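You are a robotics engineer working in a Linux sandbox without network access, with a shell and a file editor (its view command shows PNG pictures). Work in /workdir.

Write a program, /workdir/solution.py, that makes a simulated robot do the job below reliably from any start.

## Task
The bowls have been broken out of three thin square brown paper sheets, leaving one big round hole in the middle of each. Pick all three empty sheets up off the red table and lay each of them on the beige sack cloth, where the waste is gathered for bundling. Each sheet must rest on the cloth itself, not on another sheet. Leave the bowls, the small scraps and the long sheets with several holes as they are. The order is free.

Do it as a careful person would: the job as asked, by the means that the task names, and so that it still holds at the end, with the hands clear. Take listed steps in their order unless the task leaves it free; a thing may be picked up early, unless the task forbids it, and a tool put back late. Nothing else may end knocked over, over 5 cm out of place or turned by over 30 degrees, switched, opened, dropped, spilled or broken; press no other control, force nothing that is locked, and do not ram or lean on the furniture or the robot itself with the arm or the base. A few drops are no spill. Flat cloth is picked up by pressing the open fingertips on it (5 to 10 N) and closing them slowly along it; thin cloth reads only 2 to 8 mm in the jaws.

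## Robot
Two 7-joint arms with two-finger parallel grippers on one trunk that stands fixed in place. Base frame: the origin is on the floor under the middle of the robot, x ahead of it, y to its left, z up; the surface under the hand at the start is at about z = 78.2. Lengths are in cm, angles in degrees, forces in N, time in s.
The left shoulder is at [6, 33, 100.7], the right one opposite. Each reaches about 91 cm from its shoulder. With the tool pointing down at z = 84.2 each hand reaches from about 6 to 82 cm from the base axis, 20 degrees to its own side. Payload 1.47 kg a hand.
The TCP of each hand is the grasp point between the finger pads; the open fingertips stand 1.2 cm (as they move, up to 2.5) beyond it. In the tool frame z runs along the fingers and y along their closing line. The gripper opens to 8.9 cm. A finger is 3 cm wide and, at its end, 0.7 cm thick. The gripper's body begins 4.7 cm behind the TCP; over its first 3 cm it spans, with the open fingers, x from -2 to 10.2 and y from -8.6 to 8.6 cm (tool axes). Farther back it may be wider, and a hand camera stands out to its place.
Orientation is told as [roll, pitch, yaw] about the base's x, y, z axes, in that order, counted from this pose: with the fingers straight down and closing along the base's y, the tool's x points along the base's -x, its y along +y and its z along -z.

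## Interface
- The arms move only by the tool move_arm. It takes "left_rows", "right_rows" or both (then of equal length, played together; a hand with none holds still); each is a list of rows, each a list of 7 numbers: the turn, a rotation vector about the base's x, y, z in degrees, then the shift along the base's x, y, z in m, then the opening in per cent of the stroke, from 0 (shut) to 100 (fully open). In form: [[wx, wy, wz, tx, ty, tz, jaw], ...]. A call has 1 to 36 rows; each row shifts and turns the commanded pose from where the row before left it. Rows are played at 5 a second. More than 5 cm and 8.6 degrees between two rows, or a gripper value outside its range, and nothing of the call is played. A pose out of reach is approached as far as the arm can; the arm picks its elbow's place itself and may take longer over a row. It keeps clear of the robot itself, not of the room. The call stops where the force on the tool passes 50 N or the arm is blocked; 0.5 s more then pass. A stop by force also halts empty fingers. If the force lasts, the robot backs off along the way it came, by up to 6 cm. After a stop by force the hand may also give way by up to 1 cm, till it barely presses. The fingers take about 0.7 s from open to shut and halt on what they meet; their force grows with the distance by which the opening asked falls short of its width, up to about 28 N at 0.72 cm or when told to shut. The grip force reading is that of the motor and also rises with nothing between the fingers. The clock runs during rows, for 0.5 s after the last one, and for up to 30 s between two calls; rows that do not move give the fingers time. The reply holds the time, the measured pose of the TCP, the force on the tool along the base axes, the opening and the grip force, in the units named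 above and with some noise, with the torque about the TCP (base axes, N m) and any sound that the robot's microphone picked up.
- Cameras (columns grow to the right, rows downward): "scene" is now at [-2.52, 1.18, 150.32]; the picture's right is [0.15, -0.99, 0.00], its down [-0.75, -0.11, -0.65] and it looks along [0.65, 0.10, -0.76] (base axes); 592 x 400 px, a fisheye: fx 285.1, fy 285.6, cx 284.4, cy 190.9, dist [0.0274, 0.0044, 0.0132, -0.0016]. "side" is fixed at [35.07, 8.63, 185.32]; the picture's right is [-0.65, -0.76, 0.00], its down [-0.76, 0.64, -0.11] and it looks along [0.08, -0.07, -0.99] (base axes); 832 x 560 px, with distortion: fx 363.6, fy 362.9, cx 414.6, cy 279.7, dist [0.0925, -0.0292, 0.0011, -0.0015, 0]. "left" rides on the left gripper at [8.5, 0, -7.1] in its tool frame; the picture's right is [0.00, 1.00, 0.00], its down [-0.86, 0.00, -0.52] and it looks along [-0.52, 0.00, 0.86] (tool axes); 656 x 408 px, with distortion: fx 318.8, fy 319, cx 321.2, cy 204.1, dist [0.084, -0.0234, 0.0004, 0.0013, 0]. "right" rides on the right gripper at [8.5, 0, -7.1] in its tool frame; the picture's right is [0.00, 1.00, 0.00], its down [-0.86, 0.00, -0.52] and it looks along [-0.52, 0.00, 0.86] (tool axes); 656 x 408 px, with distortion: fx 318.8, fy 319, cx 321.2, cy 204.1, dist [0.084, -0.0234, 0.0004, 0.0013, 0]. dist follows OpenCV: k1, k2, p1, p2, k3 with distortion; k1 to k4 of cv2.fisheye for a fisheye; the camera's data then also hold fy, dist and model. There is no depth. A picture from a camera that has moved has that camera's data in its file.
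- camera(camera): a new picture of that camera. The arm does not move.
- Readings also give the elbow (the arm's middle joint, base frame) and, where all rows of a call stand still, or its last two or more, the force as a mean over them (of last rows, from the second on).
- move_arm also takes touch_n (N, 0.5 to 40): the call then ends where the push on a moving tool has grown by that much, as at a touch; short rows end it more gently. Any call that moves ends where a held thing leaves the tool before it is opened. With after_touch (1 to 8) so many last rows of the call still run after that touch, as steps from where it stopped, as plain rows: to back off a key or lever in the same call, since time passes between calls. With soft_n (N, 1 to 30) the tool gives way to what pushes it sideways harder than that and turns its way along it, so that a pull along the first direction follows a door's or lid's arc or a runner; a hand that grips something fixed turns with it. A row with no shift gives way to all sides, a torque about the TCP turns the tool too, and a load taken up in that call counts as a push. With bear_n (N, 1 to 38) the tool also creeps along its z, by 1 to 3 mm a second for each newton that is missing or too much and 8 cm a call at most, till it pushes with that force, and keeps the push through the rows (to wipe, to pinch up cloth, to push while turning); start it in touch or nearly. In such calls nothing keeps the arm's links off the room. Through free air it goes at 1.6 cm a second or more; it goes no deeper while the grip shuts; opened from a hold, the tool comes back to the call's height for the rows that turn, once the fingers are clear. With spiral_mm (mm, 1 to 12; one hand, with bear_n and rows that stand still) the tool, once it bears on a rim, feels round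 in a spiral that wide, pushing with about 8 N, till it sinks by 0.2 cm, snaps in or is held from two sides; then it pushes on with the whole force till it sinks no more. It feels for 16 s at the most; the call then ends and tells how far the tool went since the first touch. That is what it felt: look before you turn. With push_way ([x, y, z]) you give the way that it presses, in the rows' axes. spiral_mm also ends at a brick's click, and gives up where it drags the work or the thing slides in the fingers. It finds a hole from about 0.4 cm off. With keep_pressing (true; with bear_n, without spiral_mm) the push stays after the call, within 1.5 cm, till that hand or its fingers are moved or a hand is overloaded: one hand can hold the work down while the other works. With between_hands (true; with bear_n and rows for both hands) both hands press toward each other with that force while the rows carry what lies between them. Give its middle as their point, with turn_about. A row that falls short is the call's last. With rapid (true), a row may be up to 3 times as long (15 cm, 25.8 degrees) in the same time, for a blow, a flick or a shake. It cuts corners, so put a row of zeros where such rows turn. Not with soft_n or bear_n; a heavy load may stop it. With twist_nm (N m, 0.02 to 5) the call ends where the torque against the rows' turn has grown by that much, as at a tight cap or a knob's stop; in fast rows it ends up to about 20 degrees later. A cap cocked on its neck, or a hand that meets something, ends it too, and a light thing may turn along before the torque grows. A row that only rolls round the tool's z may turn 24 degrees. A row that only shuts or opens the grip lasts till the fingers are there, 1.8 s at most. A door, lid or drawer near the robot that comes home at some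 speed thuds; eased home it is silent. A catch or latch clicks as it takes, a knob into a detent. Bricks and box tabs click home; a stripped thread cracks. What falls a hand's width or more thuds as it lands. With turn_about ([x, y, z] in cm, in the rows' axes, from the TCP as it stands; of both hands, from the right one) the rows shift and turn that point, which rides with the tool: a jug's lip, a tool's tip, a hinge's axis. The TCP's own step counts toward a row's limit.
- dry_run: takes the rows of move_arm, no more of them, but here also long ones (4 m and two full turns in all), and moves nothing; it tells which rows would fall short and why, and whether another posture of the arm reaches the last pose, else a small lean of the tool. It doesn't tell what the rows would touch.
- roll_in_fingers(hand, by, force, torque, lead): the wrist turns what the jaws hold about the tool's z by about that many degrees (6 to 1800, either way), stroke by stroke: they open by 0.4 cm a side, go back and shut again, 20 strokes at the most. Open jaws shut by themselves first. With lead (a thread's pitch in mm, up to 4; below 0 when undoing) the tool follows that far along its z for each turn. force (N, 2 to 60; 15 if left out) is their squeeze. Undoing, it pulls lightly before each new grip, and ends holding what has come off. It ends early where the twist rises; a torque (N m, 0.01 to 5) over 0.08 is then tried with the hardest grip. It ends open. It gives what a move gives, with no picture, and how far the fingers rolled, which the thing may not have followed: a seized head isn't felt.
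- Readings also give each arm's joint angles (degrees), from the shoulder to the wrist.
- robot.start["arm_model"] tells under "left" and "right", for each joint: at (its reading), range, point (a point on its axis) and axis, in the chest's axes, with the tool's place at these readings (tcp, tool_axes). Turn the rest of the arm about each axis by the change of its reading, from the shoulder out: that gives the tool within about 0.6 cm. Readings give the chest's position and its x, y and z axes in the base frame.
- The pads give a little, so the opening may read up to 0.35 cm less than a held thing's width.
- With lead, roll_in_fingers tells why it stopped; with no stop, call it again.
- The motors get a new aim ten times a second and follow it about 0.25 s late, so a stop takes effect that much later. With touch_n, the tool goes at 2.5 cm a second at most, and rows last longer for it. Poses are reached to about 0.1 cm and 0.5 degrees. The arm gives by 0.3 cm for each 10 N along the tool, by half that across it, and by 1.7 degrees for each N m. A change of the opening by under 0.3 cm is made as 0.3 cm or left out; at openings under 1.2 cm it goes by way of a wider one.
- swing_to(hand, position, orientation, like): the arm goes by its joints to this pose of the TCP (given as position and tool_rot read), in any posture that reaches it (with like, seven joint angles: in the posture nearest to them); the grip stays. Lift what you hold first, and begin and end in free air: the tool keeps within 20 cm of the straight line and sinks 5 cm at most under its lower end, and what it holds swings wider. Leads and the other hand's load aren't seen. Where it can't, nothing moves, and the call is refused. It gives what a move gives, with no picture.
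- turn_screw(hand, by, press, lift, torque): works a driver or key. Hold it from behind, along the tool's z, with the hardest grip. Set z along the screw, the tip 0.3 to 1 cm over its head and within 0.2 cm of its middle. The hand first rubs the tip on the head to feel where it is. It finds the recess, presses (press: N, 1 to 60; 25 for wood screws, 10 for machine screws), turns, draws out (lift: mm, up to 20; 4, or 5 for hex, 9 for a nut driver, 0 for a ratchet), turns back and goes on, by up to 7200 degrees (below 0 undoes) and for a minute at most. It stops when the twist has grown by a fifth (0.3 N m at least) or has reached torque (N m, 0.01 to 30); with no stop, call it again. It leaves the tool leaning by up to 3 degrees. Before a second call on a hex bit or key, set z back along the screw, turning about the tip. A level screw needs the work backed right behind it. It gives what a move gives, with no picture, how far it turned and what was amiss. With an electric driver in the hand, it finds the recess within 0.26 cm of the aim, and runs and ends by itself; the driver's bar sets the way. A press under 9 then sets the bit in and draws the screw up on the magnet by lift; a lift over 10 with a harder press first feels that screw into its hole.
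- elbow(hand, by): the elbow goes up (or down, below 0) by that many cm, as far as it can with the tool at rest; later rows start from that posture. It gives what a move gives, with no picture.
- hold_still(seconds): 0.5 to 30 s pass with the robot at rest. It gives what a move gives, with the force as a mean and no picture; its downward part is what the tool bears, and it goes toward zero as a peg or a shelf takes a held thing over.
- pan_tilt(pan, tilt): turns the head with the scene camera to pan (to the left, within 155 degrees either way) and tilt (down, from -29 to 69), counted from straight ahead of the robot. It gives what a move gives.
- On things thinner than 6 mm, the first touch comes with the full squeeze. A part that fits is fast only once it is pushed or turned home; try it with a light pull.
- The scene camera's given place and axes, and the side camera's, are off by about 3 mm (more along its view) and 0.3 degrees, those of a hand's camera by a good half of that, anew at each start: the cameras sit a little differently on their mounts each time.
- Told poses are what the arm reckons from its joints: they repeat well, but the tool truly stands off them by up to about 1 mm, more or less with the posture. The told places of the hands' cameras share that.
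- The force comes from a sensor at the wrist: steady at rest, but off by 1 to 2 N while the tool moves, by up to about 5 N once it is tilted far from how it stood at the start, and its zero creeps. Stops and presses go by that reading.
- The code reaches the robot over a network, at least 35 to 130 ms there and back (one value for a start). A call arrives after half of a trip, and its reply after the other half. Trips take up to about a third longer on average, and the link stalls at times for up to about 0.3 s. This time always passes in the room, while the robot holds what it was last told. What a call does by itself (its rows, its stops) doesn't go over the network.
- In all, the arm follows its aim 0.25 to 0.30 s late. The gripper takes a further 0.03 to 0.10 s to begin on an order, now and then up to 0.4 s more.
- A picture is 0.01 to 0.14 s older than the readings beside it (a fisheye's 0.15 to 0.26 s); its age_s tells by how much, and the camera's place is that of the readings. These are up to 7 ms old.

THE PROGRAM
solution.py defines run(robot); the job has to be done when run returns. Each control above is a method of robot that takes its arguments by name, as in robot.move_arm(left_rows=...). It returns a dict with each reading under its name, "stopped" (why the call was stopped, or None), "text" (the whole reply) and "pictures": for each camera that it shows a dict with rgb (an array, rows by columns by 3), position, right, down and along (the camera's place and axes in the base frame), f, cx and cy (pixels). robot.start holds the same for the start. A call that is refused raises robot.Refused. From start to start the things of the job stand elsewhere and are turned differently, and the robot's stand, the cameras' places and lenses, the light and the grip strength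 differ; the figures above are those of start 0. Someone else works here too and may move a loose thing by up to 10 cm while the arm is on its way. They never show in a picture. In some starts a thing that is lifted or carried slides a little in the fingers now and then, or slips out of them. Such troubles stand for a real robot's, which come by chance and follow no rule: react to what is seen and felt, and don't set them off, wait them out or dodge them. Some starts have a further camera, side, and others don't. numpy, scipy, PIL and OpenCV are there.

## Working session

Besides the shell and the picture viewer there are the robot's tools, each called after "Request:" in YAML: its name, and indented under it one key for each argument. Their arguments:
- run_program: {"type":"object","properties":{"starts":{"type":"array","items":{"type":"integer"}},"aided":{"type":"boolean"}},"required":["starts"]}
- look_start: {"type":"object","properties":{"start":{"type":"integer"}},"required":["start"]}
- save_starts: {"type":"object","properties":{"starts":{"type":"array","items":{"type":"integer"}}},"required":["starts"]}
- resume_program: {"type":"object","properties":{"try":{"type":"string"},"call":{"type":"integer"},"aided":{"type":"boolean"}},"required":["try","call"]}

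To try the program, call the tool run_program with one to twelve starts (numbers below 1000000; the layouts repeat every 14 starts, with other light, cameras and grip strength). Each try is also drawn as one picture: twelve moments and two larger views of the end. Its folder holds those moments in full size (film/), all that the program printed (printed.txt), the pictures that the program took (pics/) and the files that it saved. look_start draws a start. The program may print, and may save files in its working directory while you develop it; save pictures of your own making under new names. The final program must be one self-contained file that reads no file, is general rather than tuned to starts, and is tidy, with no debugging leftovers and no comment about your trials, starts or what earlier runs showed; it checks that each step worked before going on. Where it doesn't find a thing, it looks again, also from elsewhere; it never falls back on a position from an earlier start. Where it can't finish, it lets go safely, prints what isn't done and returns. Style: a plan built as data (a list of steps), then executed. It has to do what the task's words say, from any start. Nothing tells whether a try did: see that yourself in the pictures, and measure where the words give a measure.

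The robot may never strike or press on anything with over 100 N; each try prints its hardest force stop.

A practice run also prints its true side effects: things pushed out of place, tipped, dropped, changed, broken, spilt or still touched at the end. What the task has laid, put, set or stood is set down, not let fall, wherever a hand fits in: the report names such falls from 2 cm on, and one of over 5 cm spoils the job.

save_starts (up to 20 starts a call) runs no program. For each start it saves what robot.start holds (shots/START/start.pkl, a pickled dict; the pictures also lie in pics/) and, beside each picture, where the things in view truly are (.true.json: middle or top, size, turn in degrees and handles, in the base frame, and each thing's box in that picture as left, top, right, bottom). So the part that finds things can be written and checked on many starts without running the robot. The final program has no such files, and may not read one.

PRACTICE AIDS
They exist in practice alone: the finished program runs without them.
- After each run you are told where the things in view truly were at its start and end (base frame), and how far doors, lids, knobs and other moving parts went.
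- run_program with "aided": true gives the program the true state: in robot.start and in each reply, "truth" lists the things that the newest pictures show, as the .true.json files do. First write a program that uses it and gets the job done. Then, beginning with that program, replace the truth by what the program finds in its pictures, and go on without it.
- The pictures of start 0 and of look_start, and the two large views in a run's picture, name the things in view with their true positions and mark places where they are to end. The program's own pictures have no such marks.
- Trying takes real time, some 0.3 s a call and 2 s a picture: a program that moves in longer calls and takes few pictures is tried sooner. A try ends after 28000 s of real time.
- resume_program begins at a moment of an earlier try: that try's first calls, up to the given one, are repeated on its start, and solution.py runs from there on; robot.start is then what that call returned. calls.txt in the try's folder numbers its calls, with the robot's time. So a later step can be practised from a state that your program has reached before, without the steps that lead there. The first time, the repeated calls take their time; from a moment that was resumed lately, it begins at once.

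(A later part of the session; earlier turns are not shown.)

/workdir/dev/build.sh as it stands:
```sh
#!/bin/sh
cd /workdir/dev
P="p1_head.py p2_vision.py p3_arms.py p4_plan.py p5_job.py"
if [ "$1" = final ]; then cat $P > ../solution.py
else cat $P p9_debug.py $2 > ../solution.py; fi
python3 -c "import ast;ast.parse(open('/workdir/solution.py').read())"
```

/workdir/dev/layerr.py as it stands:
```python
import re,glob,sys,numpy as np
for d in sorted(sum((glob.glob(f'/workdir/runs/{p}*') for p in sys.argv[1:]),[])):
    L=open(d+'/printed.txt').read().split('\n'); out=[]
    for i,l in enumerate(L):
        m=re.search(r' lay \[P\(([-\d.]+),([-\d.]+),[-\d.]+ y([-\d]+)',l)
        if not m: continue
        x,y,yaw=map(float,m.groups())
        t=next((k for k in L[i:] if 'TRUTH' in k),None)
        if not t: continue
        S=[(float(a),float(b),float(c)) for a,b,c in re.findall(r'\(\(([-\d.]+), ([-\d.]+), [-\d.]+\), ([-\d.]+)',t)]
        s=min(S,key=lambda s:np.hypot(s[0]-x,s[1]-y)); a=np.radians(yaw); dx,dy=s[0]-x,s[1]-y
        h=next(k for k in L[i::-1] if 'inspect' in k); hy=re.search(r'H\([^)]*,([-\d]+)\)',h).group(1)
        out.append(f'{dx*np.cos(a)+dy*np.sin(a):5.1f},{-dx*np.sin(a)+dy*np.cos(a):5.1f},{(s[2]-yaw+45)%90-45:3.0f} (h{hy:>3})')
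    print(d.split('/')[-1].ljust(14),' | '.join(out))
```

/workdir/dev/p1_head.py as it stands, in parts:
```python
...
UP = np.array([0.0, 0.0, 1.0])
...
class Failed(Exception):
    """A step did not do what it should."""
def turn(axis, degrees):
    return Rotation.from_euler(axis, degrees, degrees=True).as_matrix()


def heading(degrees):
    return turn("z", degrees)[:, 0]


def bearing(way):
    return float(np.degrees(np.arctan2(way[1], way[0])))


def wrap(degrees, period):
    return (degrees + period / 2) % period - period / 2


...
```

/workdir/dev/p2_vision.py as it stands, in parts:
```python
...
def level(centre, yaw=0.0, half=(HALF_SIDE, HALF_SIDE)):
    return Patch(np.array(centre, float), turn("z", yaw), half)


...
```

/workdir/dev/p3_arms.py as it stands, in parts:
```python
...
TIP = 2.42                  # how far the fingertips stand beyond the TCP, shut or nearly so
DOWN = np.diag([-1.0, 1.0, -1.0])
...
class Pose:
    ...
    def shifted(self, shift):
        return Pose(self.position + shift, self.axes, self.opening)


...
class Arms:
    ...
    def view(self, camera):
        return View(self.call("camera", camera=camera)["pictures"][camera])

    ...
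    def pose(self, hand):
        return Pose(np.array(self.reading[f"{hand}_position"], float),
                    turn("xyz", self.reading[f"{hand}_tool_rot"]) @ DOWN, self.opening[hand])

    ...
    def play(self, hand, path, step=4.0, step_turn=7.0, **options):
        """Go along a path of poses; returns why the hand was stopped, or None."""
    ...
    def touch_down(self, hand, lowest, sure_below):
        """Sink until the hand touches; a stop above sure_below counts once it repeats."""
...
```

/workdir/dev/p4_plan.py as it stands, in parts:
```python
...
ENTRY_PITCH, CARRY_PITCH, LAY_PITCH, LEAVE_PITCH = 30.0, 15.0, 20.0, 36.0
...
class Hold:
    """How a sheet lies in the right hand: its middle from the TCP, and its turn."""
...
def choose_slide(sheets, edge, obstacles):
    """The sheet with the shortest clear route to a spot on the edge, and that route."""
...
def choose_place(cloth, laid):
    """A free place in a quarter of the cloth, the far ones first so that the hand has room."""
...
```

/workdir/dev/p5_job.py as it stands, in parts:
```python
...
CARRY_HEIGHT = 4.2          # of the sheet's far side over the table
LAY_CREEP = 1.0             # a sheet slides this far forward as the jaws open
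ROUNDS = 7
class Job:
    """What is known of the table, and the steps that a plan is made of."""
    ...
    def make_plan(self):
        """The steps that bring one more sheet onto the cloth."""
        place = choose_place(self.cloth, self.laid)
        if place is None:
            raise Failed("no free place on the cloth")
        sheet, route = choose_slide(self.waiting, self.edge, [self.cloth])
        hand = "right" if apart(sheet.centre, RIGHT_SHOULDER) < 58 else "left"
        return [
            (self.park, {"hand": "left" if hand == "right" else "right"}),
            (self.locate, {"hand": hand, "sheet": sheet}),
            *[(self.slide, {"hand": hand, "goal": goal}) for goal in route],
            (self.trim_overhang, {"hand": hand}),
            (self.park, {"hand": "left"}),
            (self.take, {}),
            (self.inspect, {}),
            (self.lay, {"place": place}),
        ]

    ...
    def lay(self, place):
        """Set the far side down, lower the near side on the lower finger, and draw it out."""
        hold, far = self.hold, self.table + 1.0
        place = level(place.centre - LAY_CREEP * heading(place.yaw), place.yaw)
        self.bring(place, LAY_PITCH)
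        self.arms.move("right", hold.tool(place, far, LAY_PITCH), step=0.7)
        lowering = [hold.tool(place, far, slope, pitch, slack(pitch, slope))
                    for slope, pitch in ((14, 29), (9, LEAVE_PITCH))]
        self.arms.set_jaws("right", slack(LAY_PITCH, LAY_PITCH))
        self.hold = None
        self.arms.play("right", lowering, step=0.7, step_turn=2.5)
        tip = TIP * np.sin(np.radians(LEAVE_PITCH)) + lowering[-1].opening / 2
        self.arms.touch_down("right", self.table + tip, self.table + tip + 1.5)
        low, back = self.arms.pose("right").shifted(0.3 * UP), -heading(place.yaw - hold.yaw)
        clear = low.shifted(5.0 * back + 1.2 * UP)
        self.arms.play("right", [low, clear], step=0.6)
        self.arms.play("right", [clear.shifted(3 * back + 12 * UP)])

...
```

```bash
cd /workdir; grep -v '^      \. ' runs/019_start10/printed.txt | grep -v '^ *$' | cut -c1-260 | grep -v 'look_down\|tow ' | sed -n 1,26p; python3 dev/layerr.py 019
```

```text
      TRUTH scene [((33.9, 34.1, 78.5), -123.0, 0), ((38.9, 4.2, 78.4), 179.0, 0), ((39.1, -34.7, 78.5), -177.0, 0)] [[75.7, -25.9, 79.0]]
  10.6 survey [] ->  laid [] waiting [P(34.3,34.2,78.5 y-33 t0) P(39.5,-34.4,78.5 y2 t0) P(39.2,4.4,78.5 y-2 t0)] cloth P(75.7,-26.6,78.7 y-20 t0 h20.0,25.1) edge [0.0, 25.11] gaps [] margins [] dry=0
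      TRUTH right [((28.6, 10.6, 78.4), -177.0, 0), ((33.9, 34.1, 78.5), -123.0, 0), ((39.1, -34.7, 78.5), -177.0, 0)] [[75.7, -25.9, 79.0]]
  44.4 take [] ->  H(8.2,0.0,-3) az 5 w 0.11 dry=1
      TRUTH scene [((33.9, 34.1, 78.5), -123.0, 0), ((39.1, -34.7, 78.5), -177.0, 0), ((40.4, 2.1, 84.6), 179.0, 16)] [[75.7, -25.9, 79.0]]
  46.0 inspect [] ->  H(9.4,0.4,-3)P(40.9,2.3,84.3 y-3 t15) dry=1
  62.9 lay [P(81.5,-41.7,78.7 y-20 t0)] ->   dry=1
      TRUTH scene [((33.9, 34.1, 78.5), -123.0, 0), ((39.1, -34.7, 78.5), -177.0, 0), ((81.3, -42.3, 80.1), 164.0, 5)] [[75.6, -25.9, 78.9]]
  73.2 survey [] ->  laid [P(80.9,-42.5,80.0 y-16 t0)] waiting [P(34.3,34.1,78.5 y-33 t0) P(39.5,-34.4,78.5 y3 t0)] cloth P(75.3,-26.4,78.7 y-21 t0 h20.0,25.1) edge [0.0, 24.43] gaps [] margins [-0.4] dry=1
      TRUTH left [((29.8, 17.8, 78.5), -126.0, 0), ((39.1, -34.7, 78.5), -177.0, 0), ((81.3, -42.3, 80.1), 164.0, 5)] [[75.6, -25.9, 78.9]]
      TRUTH left [((27.5, 12.1, 78.5), -125.0, 0), ((39.1, -34.7, 78.5), -177.0, 0), ((81.3, -42.3, 80.1), 164.0, 5)] [[75.6, -25.9, 78.9]]
 133.2 take [] ->  H(8.8,0.0,21) az 34 w 0.2 dry=2
      TRUTH scene [((39.1, -34.7, 78.5), -177.0, 0), ((40.4, 2.3, 84.6), -161.0, 15), ((81.3, -42.3, 80.1), 164.0, 5)] [[75.6, -25.9, 78.9]]
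 135.2 inspect [] ->  H(10.1,0.5,20)P(40.9,2.6,84.3 y20 t15) dry=2
 150.2 lay [P(61.2,-34.2,78.7 y-21 t0)] ->   dry=2
      TRUTH scene [((39.1, -34.7, 78.5), -177.0, 0), ((59.2, -33.6, 80.0), 156.0, 3), ((80.0, -41.9, 79.7), 162.0, 4)] [[75.0, -25.4, 78.8]]
 159.9 survey [] ->  laid [P(79.3,-41.8,80.0 y-19 t0)] waiting [P(58.8,-33.6,80.0 y-24 t0) P(39.5,-34.4,78.5 y2 t0)] cloth P(74.7,-25.6,78.7 y-24 t0 h20.3,25.2) edge [0.0, 24.46] gaps [] margins [0.1] dry=2
      TRUTH right [((35.2, -19.2, 78.5), -177.0, 0), ((59.2, -33.6, 80.0), 156.0, 3), ((80.0, -41.9, 79.7), 162.0, 4)] [[75.0, -25.4, 78.8]]
      TRUTH right [((31.3, -3.7, 78.5), -172.0, 0), ((59.2, -33.6, 80.0), 156.0, 3), ((80.0, -41.9, 79.7), 162.0, 4)] [[75.0, -25.4, 78.8]]
      TRUTH right [((27.7, 12.0, 78.5), -165.0, 0), ((59.2, -33.6, 80.0), 156.0, 3), ((80.0, -41.9, 79.7), 162.0, 4)] [[75.0, -25.4, 78.8]]
 236.5 take [] ->  H(8.2,0.0,4) az 10 w 0.11 dry=5
      TRUTH scene [((40.2, 2.3, 84.7), -176.0, 15), ((59.2, -33.6, 80.0), 156.0, 3), ((80.0, -41.9, 79.7), 162.0, 4)] [[75.0, -25.4, 78.8]]
 238.3 inspect [] ->  H(9.6,0.4,4)P(40.9,2.5,84.3 y4 t15) dry=5
 254.8 lay [P(58.7,-35.4,78.7 y-24 t0)] ->   dry=5
      TRUTH scene [((58.2, -35.8, 80.0), 153.0, 1), ((59.2, -33.5, 79.7), 156.0, 0), ((80.3, -41.9, 80.0), 162.0, 5)] [[75.1, -25.4, 78.8]]
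 272.4 survey [] ->  laid [P(57.9,-35.8,80.0 y-26 t0) P(79.8,-42.1,80.0 y-19 t0)] waiting [] cloth P(74.8,-25.8,78.7 y-23 t0 h20.2,25.2) edge [0.0, 24.42] gaps [4.0] margins [-0.8, -0.1] dry=5
019_start10      0.0, -0.6,  4 (h -3) |  -2.1, -0.2, -3 (h 20) |  -0.3, -0.6, -3 (h  4)
019_start11      0.2,  0.3,  6 (h 26) |  -1.4, -0.9,  3 (h-14) |  -1.3,  0.1, -1 (h 24)
019_start12     -0.2, -0.2,  3 (h -2) |  -1.0, -0.3,  2 (h -0) |  -0.2, -0.4,  3 (h-17)
019_start13      0.2,  0.2,  2 (h  7) |  -0.6,  0.1,  2 (h  0) |  -0.2,  0.6,  2 (h-16)
019_start9       0.3,  0.1,  1 (h -4) |  -0.9, -0.1,  4 (h -7) |   0.2,  0.4,  2 (h  1)
```

```bash
cd /workdir; grep -A9 '135.2 inspect' runs/019_start10/printed.txt | cut -c1-200;  grep -A8 ' inspect' runs/019_start9/printed.txt | cut -c1-200; grep -n '1[345][0-9]\.[0-9] s' runs/019_start10/calls.txt | tr '\n' ';'
```

```text
 135.2 inspect [] ->  H(10.1,0.5,20)P(40.9,2.6,84.3 y20 t15) dry=2
      . 139.1 r [53.28, -27.97, 88.74] [71.2, -6.6, -129.2] F[0.0, 0.0, 0.3] w0.2 q[43, 9, -14, 142, -96, 63, 52]  ['[60.2, -33.8, 85.8] 159.0 20']
      . 140.6 r [53.26, -28.07, 85.55] [71.3, -6.6, -129.1] F[0.1, -0.1, 0.1] w0.2 q[46, 15, -17, 141, -98, 61, 58]  ['[60.2, -33.9, 82.6] 159.0 20']
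      . 141.6 r [53.24, -28.1, 85.52] [71.3, -6.6, -129.1] F[-0.1, -0.1, 0.1] w1.28 q[46, 15, -17, 141, -98, 61, 58]  ['[60.1, -33.9, 82.4] 159.0 18']
      . 143.7 r [53.18, -28.17, 83.65] [54.4, -3.1, -130.1] F[0.3, 0.0, 0.1] w2.64 q[40, 11, -19, 140, -90, 44, 48]  ['[60.2, -34.2, 81.1] 158.0 9']
      . 146.3 r [53.23, -28.17, 81.43] [54.4, -3.0, -130.1] F[0.1, -0.3, 0.9] w2.6 q[40, 15, -19, 139, -92, 43, 53] touch ['[60.3, -34.4, 80.1] 158.0 1']
      . 148.9 r [49.4, -25.01, 82.87] [54.4, -3.0, -130.0] F[0.1, 0.0, 0.0] w2.64 q[44, 9, -15, 144, -86, 48, 51]  ['[59.2, -33.6, 80.0] 156.0 3']
      . 150.2 r [47.09, -22.94, 94.93] [54.3, -3.1, -130.0] F[0.1, -0.1, -0.3] w2.64 q[47, -12, -10, 145, -70, 61, 30]  ['[39.1, -34.7, 78.5] -177.0 0']
 150.2 lay [P(61.2,-34.2,78.7 y-21 t0)] ->   dry=2
      . 151.4 r [47.08, -23.04, 94.94] [54.3, -3.1, -130.0] F[-0.2, -0.2, -0.1] w8.89 q[46, -12, -10, 145, -70, 61, 30]  ['[39.1, -34.7, 78.5] -177.0 0']
  55.3 inspect [] ->  H(8.4,-0.2,-4)P(44.9,1.8,84.7 y-3 t15) dry=1
      . 61.0 r [78.3, -43.86, 88.32] [70.2, 0.9, -107.1] F[-0.3, -0.1, 0.5] w0.1 q[15, 41, -26, 94, -166, 20, 97]  ['[86.0, -46.2, 85.6] 69.0 20']
      . 62.6 r [78.24, -44.11, 85.17] [70.1, 1.5, -107.1] F[-0.6, 0.2, 0.1] w0.1 q[14, 44, -25, 94, -167, 23, 100]  ['[86.0, -46.4, 82.4] 69.0 20']
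      . 63.6 r [78.22, -44.11, 85.14] [70.1, 1.4, -107.1] F[-0.5, -0.3, 0.0] w1.29 q[14, 44, -25, 94, -167, 23, 100]  ['[86.0, -46.4, 81.9] 70.0 19']
      . 65.9 r [78.1, -43.97, 82.85] [53.8, 0.6, -107.0] F[-0.7, -0.1, 0.1] w2.59 q[5, 49, -18, 77, -163, -3, 90]  ['[86.5, -46.6, 80.4] 71.0 7']
      . 67.9 r [78.1, -43.98, 81.47] [53.8, 0.5, -106.9] F[-0.5, -0.2, 1.1] w2.59 q[2, 49, -15, 79, -155, 0, 80] touch ['[86.5, -46.6, 80.1] 71.0 5']
      . 70.5 r [73.33, -42.48, 82.98] [53.8, 0.6, -106.9] F[-0.5, -0.2, 0.5] w2.59 q[1, 38, -12, 96, -155, 6, 76]  ['[86.5, -46.6, 80.1] 71.0 5']
      . 71.9 r [70.38, -41.66, 94.92] [53.7, 0.6, -106.9] F[-0.5, -0.1, 0.1] w2.59 q[19, 25, -33, 99, -145, -8, 69]  
  71.9 lay [P(86.2,-46.6,78.7 y-20 t0)] ->   dry=1
--
 121.5 inspect [] ->  H(8.6,-0.3,-7)P(45.0,1.7,84.5 y-7 t15) dry=2
      . 125.8 r [57.37, -36.83, 88.37] [70.4, 2.4, -103.7] F[-0.9, 0.0, 0.4] w0.1 q[33, 4, -33, 146, -163, 41, 86]  ['[65.5, -38.6, 85.6] -110.0 20']
      . 127.4 r [57.41, -36.65, 85.21] [70.5, 2.4, -103.7] F[-0.4, -0.6, -0.2] w0.1 q[36, 12, -35, 146, -164, 46, 93]  ['[65.5, -38.4, 82.4] -110.0 20']
      . 128.4 r [57.41, -36.64, 85.18] [70.0, 2.3, -103.7] F[-0.7, -0.3, 0.2] w1.29 q[36, 12, -35, 146, -164, 45, 92]  ['[65.2, -38.5, 82.3] -109.0 17']
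      . 130.9 r [57.29, -36.66, 82.91] [54.1, 1.2, -103.7] F[-0.6, -0.1, 0.2] w2.69 q[33, 14, -35, 136, -166, 21, 92]  ['[64.9, -38.8, 80.8] -108.0 6']
      . 133.0 r [57.35, -36.62, 81.46] [54.1, 1.2, -103.7] F[-0.4, -0.4, 1.2] w2.69 q[32, 17, -33, 135, -167, 23, 94] touch ['[64.9, -38.8, 80.5] -107.0 4']
      . 135.6 r [52.38, -35.52, 82.89] [54.1, 1.2, -103.7] F[-0.2, -0.3, 0.3] w2.69 q[35, 5, -36, 146, -160, 25, 83]  ['[64.8, -38.8, 80.5] -107.0 4']
      . 137.1 r [49.64, -34.77, 94.94] [54.2, 1.6, -103.2] F[-1.1, -0.2, 0.2] w2.69 q[19, -23, -27, 153, -123, 14, 32]  ['[64.8, -38.8, 80.5] -107.0 4']
 137.1 lay [P(65.7,-39.0,78.7 y-21 t0)] ->   dry=2
--
 247.6 inspect [] ->  H(8.7,-0.2,1)P(45.1,1.8,84.6 y0 t15) dry=3
      . 251.2 r [67.01, -12.51, 88.39] [69.9, -0.3, -111.9] F[-0.9, 0.0, 0.2] w0.1 q[46, 30, -17, 112, -102, 45, 51]  ['[74.8, -15.5, 85.5] 69.0 20']
      . 252.7 r [66.99, -12.56, 85.19] [70.5, -0.2, -112.4] F[-0.6, -0.6, 0.2] w0.1 q[46, 34, -16, 111, -104, 47, 56]  ['[74.8, -15.6, 82.3] 69.0 20']
      . 253.7 r [66.99, -12.58, 85.19] [70.4, -0.2, -112.4] F[-0.5, -0.2, 0.4] w1.29 q[46, 34, -16, 111, -104, 47, 56]  ['[74.8, -15.6, 82.0] 69.0 18']
      . 255.8 r [66.97, -12.52, 82.98] [53.8, 0.2, -112.1] F[0.1, -0.4, 0.5] w2.59 q[37, 33, -13, 108, -89, 32, 38]  ['[75.1, -15.8, 80.5] 70.0 7']
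      . 257.8 r [66.96, -12.52, 81.53] [53.8, 0.2, -112.1] F[-0.3, 0.0, 1.3] w2.59 q[38, 35, -13, 108, -91, 32, 41] touch ['[75.3, -15.7, 80.0] 69.0 1']
      . 260.4 r [62.34, -10.64, 82.97] [53.8, 0.2, -112.0] F[-0.6, -0.1, 0.1] w2.59 q[41, 28, -12, 115, -90, 36, 42]  ['[75.3, -15.7, 80.0] 70.0 2']
      . 262.0 r [59.48, -9.47, 95.07] [53.8, 0.2, -112.1] F[-0.7, 0.0, 0.3] w2.59 q[43, 11, -8, 120, -75, 43, 24]  
 262.0 lay [P(75.0,-16.0,78.7 y-22 t0)] ->   dry=3
72:72 131.3 s move_arm;73:73 132.2 s move_arm;74:74 133.2 s move_arm;75:75 135.2 s move_arm;76:76 135.2 s camera;77:77 139.1 s move_arm;78:78 140.6 s move_arm;79:79 141.6 s move_arm;80:80 143.7 s move_arm;81:81 146.3 s move_arm;82:82 148.9 s move_arm;83:83 150.2 s move_arm;84:84 151.4 s move_arm;85:85 156.2 s swing_to;86:86 156.3 s camera;87:87 159.9 s swing_to;
```

```bash
cd /workdir/dev; cat > slips.py <<'EOF'
import re,glob,sys,numpy as np
exec(open('p1_head.py').read()); DOWN=np.diag([-1.,1,-1])
for d in sorted(sum((glob.glob(f'/workdir/runs/{p}*') for p in sys.argv[1:]),[])):
    out=[];cur=[]
    for l in open(d+'/printed.txt'):
        m=re.match(r" +\. ([\d.]+) r (\[.*?\]) (\[.*?\]) F.* w([\d.]+) q.*\['(\[.*?\]) ([-\d.]+) (\d+)'",l)
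        if m and float(m[4])<0.5 and eval(m[3])[0]>50:
            A=turn('xyz',eval(m[3]))@DOWN; h=(np.array(eval(m[5]))-eval(m[2]))@A
            cur.append([h[2],h[0],wrap(float(m[6])-bearing(A[:,2]),90)])
        elif cur and (not m or float(m[4])>0.5) and re.match(r' +\. ',l):
            c=np.array(cur); out.append(f'{c[0].round(1)} d{(c[-1]-c[0]).round(1)}'); cur=[]
    print(d.split('/')[-1].ljust(13),' | '.join(out))
EOF
python3 slips.py 016 018 019
```

```text
016_start1    [  9.   -0.2 -12.7] d[0.  0.1 0.4] | [ 9.1  0.9 -7.4] d[-0.  -0.  -0.7] | [ 8.8 -0.2  3.8] d[ 0.  -0.1  0.4]
016_start2    [ 8.7 -0.1 -4.2] d[-0.  -0.   0.5] | [ 8.8  0.2 -6.2] d[ 0.  -0.1  0.4] | [8.7 0.2 0.1] d[ 0.  -0.  -0.9]
016_start3    [8.9 0.4 4.3] d[ 0.  -0.  -0.1] | [ 9.5  0.2 14.5] d[-0.   0.   0.9] | [ 9.5  0.3 19.5] d[-0.   0.1  0.8]
016_start4    [ 8.9 -0.  -3.5] d[0.  0.2 0.1]
018_start4    [8.9 0.1 0.8] d[ 0.1  0.1 -0.6] | [ 8.7  0.1 -4.6] d[ 0.1  0.1 -0.8] | [ 8.6  0.  -1.4] d[ 0.1 -0.  -0.6]
018_start5    [  9.5  -0.2 -20.5] d[-0.   0.1 -1.2] | [ 9.8  0.  28.9] d[0.  0.1 0.1] | [ 8.9 -0.   0.9] d[ 0.   0.1 -0.5]
018_start6    [ 9.  -0.1 -1.4] d[-0.1 -0.  -0.1] | [ 8.9 -0.4 -4.6] d[ 0.   0.  -0.3] | [ 8.9 -0.2  1.9] d[-0.   0.   0.4]
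018_start7    [10.4  0.2 34.8] d[0.  0.  0.9] | [ 8.6 -0.2  2.3] d[-0.   0.  -0.1] | [  9.   -0.4 -10.7] d[ 0.  -0.1 -0.6]
018_start8    [ 8.8 -0.1 -0.2] d[-0.5  0.   0.3] | [  9.5  -0.2 -16. ] d[ 0.  -0.1 -0.6] | [ 9.3 -0.3 -9.6] d[-0.  -0.1 -0. ]
019_start10   [ 8.9  0.1 -1.9] d[-0.  -0.   0.5] | [ 9.5  0.2 19.6] d[ 0.  -0.   0.7] | [8.9 0.1 4.4] d[ 1.6  2.2 -0.8]
019_start11   [10.   0.1 28.8] d[-0.  -0.   0.6] | [  8.9  -0.2 -13.2] d[ 0.   0.1 -0.9] | [ 9.9 -0.  25.6] d[-0.   0.   0.8]
019_start12   [ 8.4 -0.1 -1.2] d[-0.4  0.   1. ] | [8.5 0.1 1.1] d[-0.7 -0.1  0.2] | [  8.9  -0.2 -13.9] d[-0.3 -0.4 -3.1]
019_start13   [8.9 0.1 8.2] d[-0.5 -0.2 -0.7] | [ 8.8 -0.1  0.6] d[-0.  -0.1 -0.7] | [  9.3   0.1 -16.7] d[ 0.  -0.1 -0.1]
019_start9    [ 8.9 -0.  -3.3] d[-0.4  0.1 -1.2] | [ 8.7  0.  -7.3] d[0.  0.  0.2] | [8.9 0.2 0.8] d[-0.   0.   0.7]
```

```bash
cd /workdir/dev; python3 - <<'EOF'
s=open('p5_job.py').read()
s=s.replace('''        tip = TIP * np.sin(np.radians(LEAVE_PITCH)) + lowering[-1].opening / 2
        self.arms.touch_down("right", self.table + tip, self.table + tip + 1.5)
        low, back = self.arms.pose("right").shifted(0.3 * UP), -heading(place.yaw - hold.yaw)
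        clear = low.shifted(5.0 * back + 1.2 * UP)
        self.arms.play("right", [low, clear], step=0.6)
''','''        back = -heading(place.yaw - hold.yaw)
        clear = lowering[-1].shifted(5.0 * back + 0.5 * UP)
        self.arms.play("right", [clear], step=0.6)
''')
s=s.replace('LAY_CREEP = 1.0 ','LAY_CREEP = 0.6 ')
s=s.replace('''        place = choose_place(self.cloth, self.laid)
        if place is None:
            raise Failed("no free place on the cloth")
        sheet, route = choose_slide(self.waiting, self.edge, [self.cloth])
''','''        sheet, route = choose_slide(self.waiting, self.edge, [self.cloth])
        place = choose_place(self.cloth, [s for s in self.laid + self.waiting if s is not sheet])
        if place is None:
            raise Failed("no free place on the cloth")
''')
open('p5_job.py','w').write(s)
EOF
cat > e10.py <<'EOF'


def run(robot):
    job = Job(robot); job.table = 78.24; job.hold = Hold(10.1, 0.5, 20.0); job.arms.opening['right'] = 0.0
    job.lay(place=level([61.2,-34.2,78.7],-21))
    job.arms.view('scene')
EOF
./build.sh debug e10.py
```

```text
(no output)
```

Request:
resume_program:
  try: "019_start10"
  call: 76
  aided: true

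```text
start 10: the program ran to its end; ended at 148 s after 7 calls; force stops 0; side effects: none; picture: runs/020_start10/film.png
truly, at the start (base frame, cm): pressed paper sheet middle [33.9, 34.1, 78.5], turned -123.0 degrees; sack cloth middle [75.7, -25.9, 79.0], its own corners [[64.3, 5.0, 78.3], [49.2, -39.8, 78.5], [86.3, -57.5, 79.4], [102.5, -9.9, 78.8]], 94% lying open; pressed paper sheet middle [38.9, 4.2, 78.4], turned 179.0 degrees; pressed paper sheet middle [39.1, -34.7, 78.5], turned -177.0 degrees; paper offcut middle [56.3, 21.8, 78.7], turned -89.0 degrees; paper offcut middle [59.6, 19.4, 78.5], turned -86.0 degrees; paper offcut middle [60.1, 23.7, 78.7], turned -90.0 degrees; paper offcut middle [55.2, 27.3, 78.5], turned -90.0 degrees; long paper trimming middle [58.6, 26.0, 79.2], its own corners [[51.8, 31.6, 79.0], [55.0, 27.0, 79.6], [66.0, 21.0, 78.5], [52.9, 32.5, 78.9]], 100% lying open; paper offcut middle [58.4, 27.4, 78.9], turned -89.0 degrees; paper offcut middle [57.4, 28.0, 78.7], turned -90.0 degrees; paper offcut middle [57.0, 31.6, 80.9], turned -99.0 degrees; paper offcut middle [65.4, 26.3, 80.6], turned -90.0 degrees; paper offcut middle [56.6, 32.9, 78.4], turned -90.0 degrees
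truly, at the end (base frame, cm): pressed paper sheet middle [60.6, -34.4, 80.5], turned 158.0 degrees; sack cloth middle [75.6, -25.9, 78.9], its own corners [[64.3, 5.0, 78.3], [48.7, -40.3, 78.5], [86.2, -57.6, 78.9], [102.5, -9.9, 78.8]], 95% lying open; pressed paper sheet middle [81.3, -42.3, 80.1], turned 164.0 degrees; pressed paper sheet middle [39.1, -34.7, 78.5], turned -177.0 degrees; kitchen scale tare button middle [29.4, 68.5, 80.1], slid to -0.0 (shut 0.0, open 0.2); kitchen scale middle [38.0, 74.0, 79.1], turned -90.0 degrees
truly, parts that move: kitchen scale tare button slides from 0 (shut) to 2 (open) mm: -0 at the start, -0 to -0 on the way, -0 at the end
      . 139.0 r [53.72, -28.16, 88.76] [71.3, -6.9, -129.8] F[-0.1, 0.2, 0.4] w0.2 q[43, 9, -14, 141, -96, 63, 52]  ['[60.6, -34.1, 85.9] 158.0 20']
      . 140.6 r [53.7, -28.14, 85.61] [71.1, -6.5, -129.7] F[-0.3, -0.2, 0.2] w0.2 q[46, 15, -18, 140, -97, 61, 57]  ['[60.6, -34.1, 82.7] 158.0 20']
      . 141.6 r [53.7, -28.1, 85.59] [71.1, -6.5, -129.7] F[0.0, -0.1, 0.1] w1.28 q[46, 15, -18, 140, -97, 61, 57]  ['[60.5, -34.1, 82.7] 158.0 19']
      . 143.7 r [53.66, -28.33, 83.62] [54.7, -3.0, -130.6] F[0.1, 0.3, 0.1] w2.64 q[40, 12, -19, 139, -90, 44, 48]  ['[60.6, -34.4, 81.2] 158.0 9']
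      . 146.1 r [49.86, -25.13, 84.04] [54.3, -3.3, -130.9] F[-0.1, -0.2, -0.1] w2.64 q[44, 8, -15, 143, -84, 49, 48]  ['[60.6, -34.4, 80.5] 158.0 3']
      . 147.4 r [47.58, -23.08, 95.99] [54.5, -2.9, -130.7] F[-0.1, -0.1, -0.2] w2.64 q[46, -12, -10, 144, -69, 62, 29]  ['[39.1, -34.7, 78.5] -177.0 0']
 147.4 lay [P(61.2,-34.2,78.7 y-21 t0)] ->   dry=0
      TRUTH scene [((39.1, -34.7, 78.5), -177.0, 0), ((60.6, -34.4, 80.5), 158.0, 3), ((81.3, -42.3, 80.1), 164.0, 5)] [[75.6, -25.9, 78.9]]
```

```bash
cd /workdir/dev; ./build.sh
```

```text
(no output)
```

Request:
run_program:
  starts: [14,15,16,17,18,19,20,21,22,23]
  aided: true

```text
start 14: the program ran to its end; ended at 244 s after 136 calls; force stops 0; side effects: none; picture: runs/021_start14/film.png
truly, at the start (base frame, cm): pressed paper sheet middle [36.5, 29.0, 78.5], turned -10.0 degrees; sack cloth middle [80.7, -20.9, 79.0], its own corners [[69.3, 10.0, 78.3], [54.2, -34.8, 78.5], [91.3, -52.5, 79.4], [107.5, -4.9, 78.8]], 94% lying open; pressed paper sheet middle [37.7, 7.7, 78.4], turned -177.0 degrees; pressed paper sheet middle [40.8, -17.6, 78.5], turned 107.0 degrees; paper offcut middle [61.3, 26.8, 78.7], turned -89.0 degrees; paper offcut middle [64.6, 24.4, 78.5], turned -86.0 degrees; paper offcut middle [60.2, 32.3, 78.5], turned -90.0 degrees; paper offcut middle [65.1, 28.7, 78.7], turned -90.0 degrees; long paper trimming middle [63.6, 31.0, 79.2], its own corners [[56.8, 36.6, 79.0], [60.0, 32.0, 79.6], [71.0, 26.0, 78.5], [57.9, 37.5, 78.9]], 100% lying open; paper offcut middle [62.4, 33.0, 78.7], turned -90.0 degrees; paper offcut middle [63.4, 32.4, 78.9], turned -89.0 degrees; paper offcut middle [62.0, 36.6, 80.9], turned -99.0 degrees; paper offcut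 middle [70.4, 31.3, 80.6], turned -90.0 degrees; paper offcut middle [61.6, 37.9, 78.4], turned -90.0 degrees
truly, at the end (base frame, cm): pressed paper sheet middle [66.7, -29.2, 80.5], turned -19.0 degrees; sack cloth middle [80.5, -21.0, 78.8], its own corners [[69.5, 10.2, 78.3], [53.6, -35.6, 78.5], [91.2, -52.5, 79.0], [107.6, -4.9, 78.8]], 96% lying open; pressed paper sheet middle [86.5, -36.6, 79.9], turned 162.0 degrees; pressed paper sheet middle [75.1, -6.3, 80.2], turned 71.0 degrees; kitchen scale tare button middle [34.4, 73.5, 80.1], slid to -0.0 (shut 0.0, open 0.2); kitchen scale middle [43.0, 79.0, 79.1], turned -90.0 degrees
truly, parts that move: kitchen scale tare button slides from 0 (shut) to 2 (open) mm: -0 at the start, -0 to -0 on the way, -0 at the end
                                                                                                                                                                                                                                                                                                                                                                                                                                                                                                                                                                                                                                                                                                                                                                                                                                                                                                                                                                                                                                                                                                                                                                                                                                                                                                                                                                                                                                                                                                                                                                                                                                                                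                                                                                                                                                                                                                                                                                                                                                                                                                                                                                                                                                                                                                                                                                                                                                                                                                                               
Looking again: the sheet has moved
All three sheets lie on the cloth, side by side.

start 15: the program ran to its end; ended at 288 s after 164 calls; force stops 0; side effects: none; picture: runs/021_start15/film.png
truly, at the start (base frame, cm): pressed paper sheet middle [33.8, 31.7, 78.5], turned 104.0 degrees; sack cloth middle [75.7, -25.9, 79.0], its own corners [[64.3, 5.0, 78.3], [49.2, -39.8, 78.5], [86.3, -57.5, 79.4], [102.5, -9.9, 78.8]], 94% lying open; pressed paper sheet middle [33.0, 2.6, 78.4], turned -79.0 degrees; pressed paper sheet middle [35.4, -47.0, 78.5], turned -60.0 degrees; paper offcut middle [56.3, 21.8, 78.7], turned -89.0 degrees; paper offcut middle [59.6, 19.4, 78.5], turned -86.0 degrees; paper offcut middle [60.1, 23.7, 78.7], turned -90.0 degrees; long paper trimming middle [58.6, 26.0, 79.2], its own corners [[51.8, 31.6, 79.0], [55.0, 27.0, 79.6], [66.0, 21.0, 78.5], [52.9, 32.5, 78.9]], 100% lying open; paper offcut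 middle [55.2, 27.3, 78.5], turned -90.0 degrees; paper offcut middle [58.4, 27.4, 78.9], turned -89.0 degrees; paper offcut middle [57.4, 28.0, 78.7], turned -90.0 degrees; paper offcut middle [65.4, 26.3, 80.6], turned -90.0 degrees; paper offcut middle [57.0, 31.6, 80.9], turned -99.0 degrees; paper offcut middle [56.6, 32.9, 78.4], turned -90.0 degrees; long paper trimming middle [69.6, 32.7, 81.6], its own corners [[68.2, 39.4, 80.7], [65.4, 28.7, 81.7], [71.2, 27.4, 82.0], [70.9, 36.2, 81.4]], 100% lying open; foil paper bowl middle [65.9, 36.2, 79.9], turned -60.0 degrees
truly, at the end (base frame, cm): pressed paper sheet middle [61.1, -35.0, 80.5], turned 72.0 degrees; sack cloth middle [75.5, -25.9, 78.8], its own corners [[64.7, 5.2, 78.3], [48.6, -40.5, 78.5], [86.2, -57.5, 79.1], [102.7, -9.9, 78.8]], 96% lying open; pressed paper sheet middle [81.8, -42.1, 79.9], turned -107.0 degrees; pressed paper sheet middle [70.1, -11.4, 80.2], turned -109.0 degrees; kitchen scale tare button middle [29.4, 68.5, 80.1], slid to -0.0 (shut 0.0, open 0.2); kitchen scale middle [38.0, 74.0, 79.1], turned -90.0 degrees
truly, parts that move: kitchen scale tare button slides from 0 (shut) to 2 (open) mm: -0 at the start, -0 to -0 on the way, -0 at the end
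                                                                                                                                                                                                                                                                                                                                                                                                                                                                                                                                                                                                                                                                                                                                                                                                                                                                                                                                                                                                                                                                                                                                                                                                                                                                                                                                                                                                                                                                                                                                                                                                                                                                                                                                                                                                                                                                                                                                                                                                                                                                                                                                                                                                                                                                                                                                                                                                                                                                                                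               
Looking again: the sheet has moved
All three sheets lie on the cloth, side by side.

start 16: the program ran to its end; ended at 257 s after 135 calls; force stops 0; side effects: none; picture: runs/021_start16/film.png
truly, at the start (base frame, cm): pressed paper sheet middle [37.0, 16.5, 78.5], turned 91.0 degrees; sack cloth middle [80.7, -30.9, 79.0], its own corners [[69.3, 0.0, 78.3], [54.2, -44.8, 78.5], [91.3, -62.5, 79.4], [107.5, -14.9, 78.8]], 94% lying open; pressed paper sheet middle [39.5, -6.9, 78.4], turned -90.0 degrees; pressed paper sheet middle [39.7, -38.5, 78.5], turned -92.0 degrees; paper offcut middle [61.3, 16.8, 78.7], turned -89.0 degrees; paper offcut middle [64.6, 14.4, 78.5], turned -86.0 degrees; paper offcut middle [65.1, 18.7, 78.7], turned -90.0 degrees; paper offcut middle [60.2, 22.3, 78.5], turned -90.0 degrees; long paper trimming middle [63.6, 21.0, 79.2], its own corners [[56.8, 26.6, 79.0], [60.0, 22.0, 79.6], [71.0, 16.0, 78.5], [57.9, 27.5, 78.9]], 100% lying open; paper offcut middle [62.4, 23.0, 78.7], turned -90.0 degrees; paper offcut middle [63.4, 22.4, 78.9], turned -89.0 degrees; paper offcut middle [62.0, 26.6, 80.9], turned -99.0 degrees; paper offcut middle [70.4, 21.3, 80.6], turned -90.0 degrees; paper offcut middle [61.6, 27.9, 78.4], turned -90.0 degrees; long paper trimming middle [74.6, 27.7, 81.6], its own corners [[73.2, 34.4, 80.7], [70.4, 23.7, 81.7], [76.2, 22.4, 82.0], [75.9, 31.2, 81.4]], 100% lying open; foil paper bowl middle [70.9, 31.2, 79.9], turned -60.0 degrees
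truly, at the end (base frame, cm): pressed paper sheet middle [86.5, -46.8, 80.0], turned 71.0 degrees; sack cloth middle [80.6, -30.9, 78.8], its own corners [[69.7, 0.2, 78.3], [53.7, -45.6, 78.5], [91.3, -62.5, 79.1], [107.7, -14.9, 78.8]], 96% lying open; pressed paper sheet middle [65.4, -39.4, 80.5], turned -106.0 degrees; pressed paper sheet middle [74.8, -15.7, 80.2], turned -109.0 degrees; kitchen scale middle [43.0, 69.0, 79.1], turned -90.0 degrees
                                                                                                                                                                                                                                                                                                                                                                                                                                                                                                                                                                                                                                                                                                                                                                                                                                                                                                                                                                                                                                                                                                                                                                                                                                                                                                                                                                                                                                                                                                                                                                                                                                                                                                                                                                                                                                                                                                                                                                                                               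                                                                                                                                                                                                                                                                                                                                                                                                                                                                                                
Looking again: the sheet has moved
All three sheets lie on the cloth, side by side.

start 17: the program ran to its end; ended at 259 s after 144 calls; force stops 0; side effects: none; picture: runs/021_start17/film.png
truly, at the start (base frame, cm): pressed paper sheet middle [39.0, 35.5, 78.5], turned -35.0 degrees; sack cloth middle [80.7, -25.9, 79.0], its own corners [[69.3, 5.0, 78.3], [54.2, -39.8, 78.5], [91.3, -57.5, 79.4], [107.5, -9.9, 78.8]], 94% lying open; pressed paper sheet middle [40.6, 0.3, 78.4], turned -56.0 degrees; pressed paper sheet middle [41.5, -27.2, 78.5], turned -46.0 degrees; paper offcut middle [61.3, 21.8, 78.7], turned -89.0 degrees; paper offcut middle [64.6, 19.4, 78.5], turned -86.0 degrees; paper offcut middle [60.2, 27.3, 78.5], turned -90.0 degrees; paper offcut middle [65.1, 23.7, 78.7], turned -90.0 degrees; long paper trimming middle [63.6, 26.0, 79.2], its own corners [[56.8, 31.6, 79.0], [60.0, 27.0, 79.6], [71.0, 21.0, 78.5], [57.9, 32.5, 78.9]], 100% lying open; paper offcut middle [62.4, 28.0, 78.7], turned -90.0 degrees; paper offcut middle [63.4, 27.4, 78.9], turned -89.0 degrees; paper offcut middle [62.0, 31.6, 80.9], turned -99.0 degrees; paper offcut middle [70.4, 26.3, 80.6], turned -90.0 degrees; paper offcut middle [61.6, 32.9, 78.4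], turned -90.0 degrees; long paper trimming middle [74.6, 32.7, 81.6], its own corners [[73.2, 39.4, 80.7], [70.4, 28.7, 81.7], [76.2, 27.4, 82.0], [75.9, 36.2, 81.4]], 100% lying open; foil paper bowl middle [70.9, 36.2, 79.9], turned -60.0 degrees
truly, at the end (base frame, cm): pressed paper sheet middle [75.3, -11.1, 80.6], turned -105.0 degrees; sack cloth middle [80.5, -25.9, 78.9], its own corners [[69.4, 5.1, 78.3], [53.7, -40.3, 78.5], [91.2, -57.6, 79.0], [107.5, -9.9, 78.8]], 95% lying open; pressed paper sheet middle [84.9, -42.2, 80.1], turned -105.0 degrees; pressed paper sheet middle [64.1, -34.0, 80.6], turned -109.0 degrees; kitchen scale tare button middle [34.4, 68.5, 80.1], slid to -0.0 (shut 0.0, open 0.2); kitchen scale middle [43.0, 74.0, 79.1], turned -90.0 degrees
truly, parts that move: kitchen scale tare button slides from 0 (shut) to 2 (open) mm: -0 at the start, -0 to -0 on the way, -0 at the end
                                                                                                                                                                                                                                                                                                                                                                                                                                                                                                                                                                                                                                                                                                                                                                                                                                                                                                                                                                                                                                                                                                                                                                                                                                                                                                                                                                                                                                                                                                                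                                                                                                                                                                                                                                                                                                                                                                                                                                                                                                                                                                                                                                                                                                                                                                                                                                                                                                                                                                                               
Looking again: the sheet has moved
All three sheets lie on the cloth, side by side.

start 18: the program ran to its end; ended at 253 s after 137 calls; force stops 0; side effects: none; picture: runs/021_start18/film.png
truly, at the start (base frame, cm): pressed paper sheet middle [40.3, 27.3, 78.5], turned 98.0 degrees; sack cloth middle [80.7, -30.9, 79.0], its own corners [[69.3, 0.0, 78.3], [54.2, -44.8, 78.5], [91.3, -62.5, 79.4], [107.5, -14.9, 78.8]], 94% lying open; pressed paper sheet middle [39.5, -6.9, 78.4], turned -90.0 degrees; pressed paper sheet middle [43.5, -27.5, 78.5], turned -86.0 degrees; paper offcut middle [61.3, 16.8, 78.7], turned -89.0 degrees; paper offcut middle [60.2, 22.3, 78.5], turned -90.0 degrees; paper offcut middle [64.6, 14.4, 78.5], turned -86.0 degrees; long paper trimming middle [63.6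, 21.0, 79.2], its own corners [[56.8, 26.6, 79.0], [60.0, 22.0, 79.6], [71.0, 16.0, 78.5], [57.9, 27.5, 78.9]], 100% lying open; paper offcut middle [62.4, 23.0, 78.7], turned -90.0 degrees; paper offcut middle [65.1, 18.7, 78.7], turned -90.0 degrees; paper offcut middle [62.0, 26.6, 80.9], turned -99.0 degrees; paper offcut middle [63.4, 22.4, 78.9], turned -89.0 degrees; paper offcut middle [61.6, 27.9, 78.4], turned -90.0 degrees; paper offcut middle [70.4, 21.3, 80.6], turned -90.0 degrees
truly, at the end (base frame, cm): pressed paper sheet middle [86.1, -47.6, 80.1], turned 72.0 degrees; sack cloth middle [80.5, -31.0, 78.9], its own corners [[69.5, 0.1, 78.3], [53.7, -45.4, 78.5], [91.2, -62.5, 79.0], [107.5, -14.9, 78.8]], 95% lying open; pressed paper sheet middle [64.5, -40.2, 80.6], turned -107.0 degrees; pressed paper sheet middle [74.0, -16.5, 80.5], turned -109.0 degrees; kitchen scale middle [43.0, 69.0, 79.1], turned -90.0 degrees
truly, parts that move: kitchen scale tare button slides from 0 (shut) to 2 (open) mm: -0 at the start, -0 to -0 on the way, -0 at the end
                                                                                                                                                                                                                                                                                                                                                                                                                                                                                                                                                                                                                                                                                                                                                                                                                                                                                                                                                                                                                                                                                                                                                                                                                                                                                                                                               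                                                                                                                                                                                                                                                                                                                                                                                                                                                                                                                                                                                                                                                                                                                                                                                                                                                                                                                                                                                                                                                                                                                                                                
Looking again: the sheet has moved
All three sheets lie on the cloth, side by side.

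start 19: the program ran to its end; ended at 237 s after 132 calls; force stops 0; side effects: none; picture: runs/021_start19/film.png
truly, at the start (base frame, cm): pressed paper sheet middle [35.9, 25.0, 78.5], turned -97.0 degrees; sack cloth middle [75.7, -25.9, 79.0], its own corners [[64.3, 5.0, 78.3], [49.2, -39.8, 78.5], [86.3, -57.5, 79.4], [102.5, -9.9, 78.8]], 94% lying open; pressed paper sheet middle [35.5, -4.7, 78.4], turned -122.0 degrees; pressed paper sheet middle [36.8, -33.9, 78.5], turned 168.0 degrees; paper offcut middle [56.3, 21.8, 78.7], turned -89.0 degrees; paper offcut middle [59.6, 19.4, 78.5], turned -86.0 degrees; paper offcut middle [60.1, 23.7, 78.7], turned -90.0 degrees; paper offcut middle [55.2, 27.3, 78.5], turned -90.0 degrees; long paper trimming middle [58.6, 26.0, 79.2], its own corners [[51.8, 31.6, 79.0], [55.0, 27.0, 79.6], [66.0, 21.0, 78.5], [52.9, 32.5, 78.9]], 100% lying open; paper offcut middle [58.4, 27.4, 78.9], turned -89.0 degrees; paper offcut middle [57.4, 28.0, 78.7], turned -90.0 degrees; paper offcut middle [57.0, 31.6, 80.9], turned -99.0 degrees; paper offcut middle [65.4, 26.3, 80.6], turned -90.0 degrees; paper offcut middle [56.6, 32.9, 78.4], turned -90.0 degrees; long paper trimming middle [69.6, 32.7, 81.6], its own corners [[68.2, 39.4, 80.7], [65.4, 28.7, 81.7], [71.2, 27.4, 82.0], [70.9, 36.2, 81.4]], 100% lying open; foil paper bowl middle [65.9, 36.2, 79.9], turned -60.0 degrees
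truly, at the end (base frame, cm): pressed paper sheet middle [81.1, -41.0, 80.1], turned -108.0 degrees; sack cloth middle [75.6, -25.9, 78.9], its own corners [[64.5, 5.1, 78.3], [48.7, -40.3, 78.5], [86.3, -57.5, 79.2], [102.6, -9.9, 78.8]], 95% lying open; pressed paper sheet middle [60.4, -36.5, 80.5], turned 163.0 degrees; pressed paper sheet middle [69.9, -10.4, 80.5], turned 162.0 degrees; kitchen scale tare button middle [29.4, 68.5, 80.1], slid to -0.0 (shut 0.0, open 0.2); kitchen scale middle [38.0, 74.0, 79.1], turned -90.0 degrees
truly, parts that move: kitchen scale tare button slides from 0 (shut) to 2 (open) mm: -0 at the start, -0 to -0 on the way, -0 at the end
                                                                                                                                                                                                                                                                                                                                                                                                                                                                                                                                                                                                                                                                                                                                                                                                                                                                                                                                                                                                                                                                                                                                                                                                                                                                                                                                                                                                                                                                                                                                                                                                                                                                                                                                                                             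                                                                                                                                                                                                                                                                                                                                                                                                                                                                                                                                                                                                                                                                                                                                                                     
All three sheets lie on the cloth, side by side.

start 20: the program ran to its end; ended at 305 s after 167 calls; force stops 0; side effects: none; picture: runs/021_start20/film.png
truly, at the start (base frame, cm): pressed paper sheet middle [39.3, 20.0, 78.5], turned -90.0 degrees; sack cloth middle [80.7, -25.9, 79.0], its own corners [[69.3, 5.0, 78.3], [54.2, -39.8, 78.5], [91.3, -57.5, 79.4], [107.5, -9.9, 78.8]], 94% lying open; pressed paper sheet middle [37.8, -4.3, 78.4], turned 171.0 degrees; pressed paper sheet middle [39.2, -41.3, 78.5], turned 170.0 degrees; paper offcut middle [61.3, 21.8, 78.7], turned -89.0 degrees; paper offcut middle [64.6, 19.4, 78.5], turned -86.0 degrees; paper offcut middle [60.2, 27.3, 78.5], turned -90.0 degrees; paper offcut middle [65.1, 23.7, 78.7], turned -90.0 degrees; long paper trimming middle [63.6, 26.0, 79.2], its own corners [[56.8, 31.6, 79.0], [60.0, 27.0, 79.6], [71.0, 21.0, 78.5], [57.9, 32.5, 78.9]], 100% lying open; paper offcut middle [62.4, 28.0, 78.7], turned -90.0 degrees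; paper offcut middle [63.4, 27.4, 78.9], turned -89.0 degrees; paper offcut middle [62.0, 31.6, 80.9], turned -99.0 degrees
truly, at the end (base frame, cm): pressed paper sheet middle [86.6, -41.8, 80.1], turned -107.0 degrees; sack cloth middle [80.6, -25.9, 78.9], its own corners [[69.4, 5.1, 78.3], [53.8, -40.1, 78.4], [91.2, -57.5, 79.0], [107.5, -9.9, 78.8]], 95% lying open; pressed paper sheet middle [64.8, -36.9, 80.4], turned 162.0 degrees; pressed paper sheet middle [74.1, -11.1, 80.8], turned 162.0 degrees; kitchen scale tare button middle [34.4, 68.5, 80.1], slid to -0.0 (shut 0.0, open 0.2); kitchen scale middle [43.0, 74.0, 79.1], turned -90.0 degrees
truly, parts that move: kitchen scale tare button slides from 0 (shut) to 2 (open) mm: -0 at the start, -0 to -0 on the way, -0 at the end
                                                                                                                                                                                                                                                                                                                                                                                                                                                                                                                                                                                                                                                                                                                                                                                                                                                                                                                                                                                                                                                                                                                                                                                                                                                                                                                                                                                                                                                                                                                                                                                                                                                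                                                                                                                                                                                                                                                                                                                                                                                                                                                                                                                                                                                                                                                                                                                                                                                                                                                               
Looking again: the sheet has moved
All three sheets lie on the cloth, side by side.

start 21: the program ran to its end; ended at 356 s after 177 calls; force stops 0; side effects: none; picture: runs/021_start21/film.png
truly, at the start (base frame, cm): pressed paper sheet middle [37.8, 30.3, 78.5], turned -31.0 degrees; sack cloth middle [80.7, -30.9, 79.0], its own corners [[69.3, 0.0, 78.3], [54.2, -44.8, 78.5], [91.3, -62.5, 79.4], [107.5, -14.9, 78.8]], 94% lying open; pressed paper sheet middle [38.7, -10.1, 78.4], turned -152.0 degrees; pressed paper sheet middle [42.8, -42.8, 78.5], turned 78.0 degrees; paper offcut middle [61.3, 16.8, 78.7], turned -89.0 degrees; paper offcut middle [60.2, 22.3, 78.5], turned -90.0 degrees; paper offcut middle [64.6, 14.4, 78.5], turned -86.0 degrees; long paper trimming middle [63.6, 21.0, 79.2], its own corners [[56.8, 26.6, 79.0], [60.0, 22.0, 79.6], [71.0, 16.0, 78.5], [57.9, 27.5, 78.9]], 100% lying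 open; paper offcut middle [65.1, 18.7, 78.7], turned -90.0 degrees; paper offcut middle [62.4, 23.0, 78.7], turned -90.0 degrees; paper offcut middle [63.4, 22.4, 78.9], turned -89.0 degrees; paper offcut middle [62.0, 26.6, 80.9], turned -99.0 degrees; paper offcut middle [61.6, 27.9, 78.4], turned -90.0 degrees; paper offcut middle [70.4, 21.3, 80.6], turned -90.0 degrees
truly, at the end (base frame, cm): pressed paper sheet middle [87.5, -48.2, 79.9], turned -24.0 degrees; sack cloth middle [80.5, -31.0, 78.8], its own corners [[69.4, 0.1, 78.3], [53.6, -45.7, 78.5], [91.3, -62.5, 79.1], [107.6, -14.9, 78.8]], 96% lying open; pressed paper sheet middle [66.3, -39.4, 80.5], turned 165.0 degrees; pressed paper sheet middle [73.2, -15.9, 80.3], turned 72.0 degrees; paper offcut middle [64.6, 14.4, 78.5], turned -86.0 degrees; paper offcut middle [61.3, 16.8, 78.7], turned -89.0 degrees; paper offcut middle [65.1, 18.7, 78.7], turned -90.0 degrees; long paper trimming middle [63.6, 21.0, 79.2], its own corners [[56.8, 26.6, 79.0], [60.0, 22.0, 79.6], [71.0, 16.0, 78.5], [57.9, 27.5, 78.9]], 100% lying open; paper offcut middle [63.4, 22.4, 78.9], turned -89.0 degrees; paper offcut middle [70.4, 21.3, 80.6], turned -90.0 degrees; paper offcut middle [60.2, 22.3, 78.5], turned -90.0 degrees; paper offcut middle [62.4, 23.0, 78.7], turned -90.0 degrees; paper offcut middle [62.0, 26.6, 80.9], turned -99.0 degrees; foil paper bowl middle [89.1, -1.4, 79.9], turned -80.0 degrees; paper offcut middle [61.6, 27.9, 78.4], turned -90.0 degrees; long paper trimming middle [74.6, 27.7, 81.6], its own corners [[73.2, 34.4, 80.7], [70.4, 23.7, 81.7], [76.2, 22.4, 82.0], [75.9, 31.2, 81.4]], 100% lying open
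truly, parts that move: kitchen scale tare button slides from 0 (shut) to 2 (open) mm: -0 at the start, -0 to -0 on the way, -0 at the end
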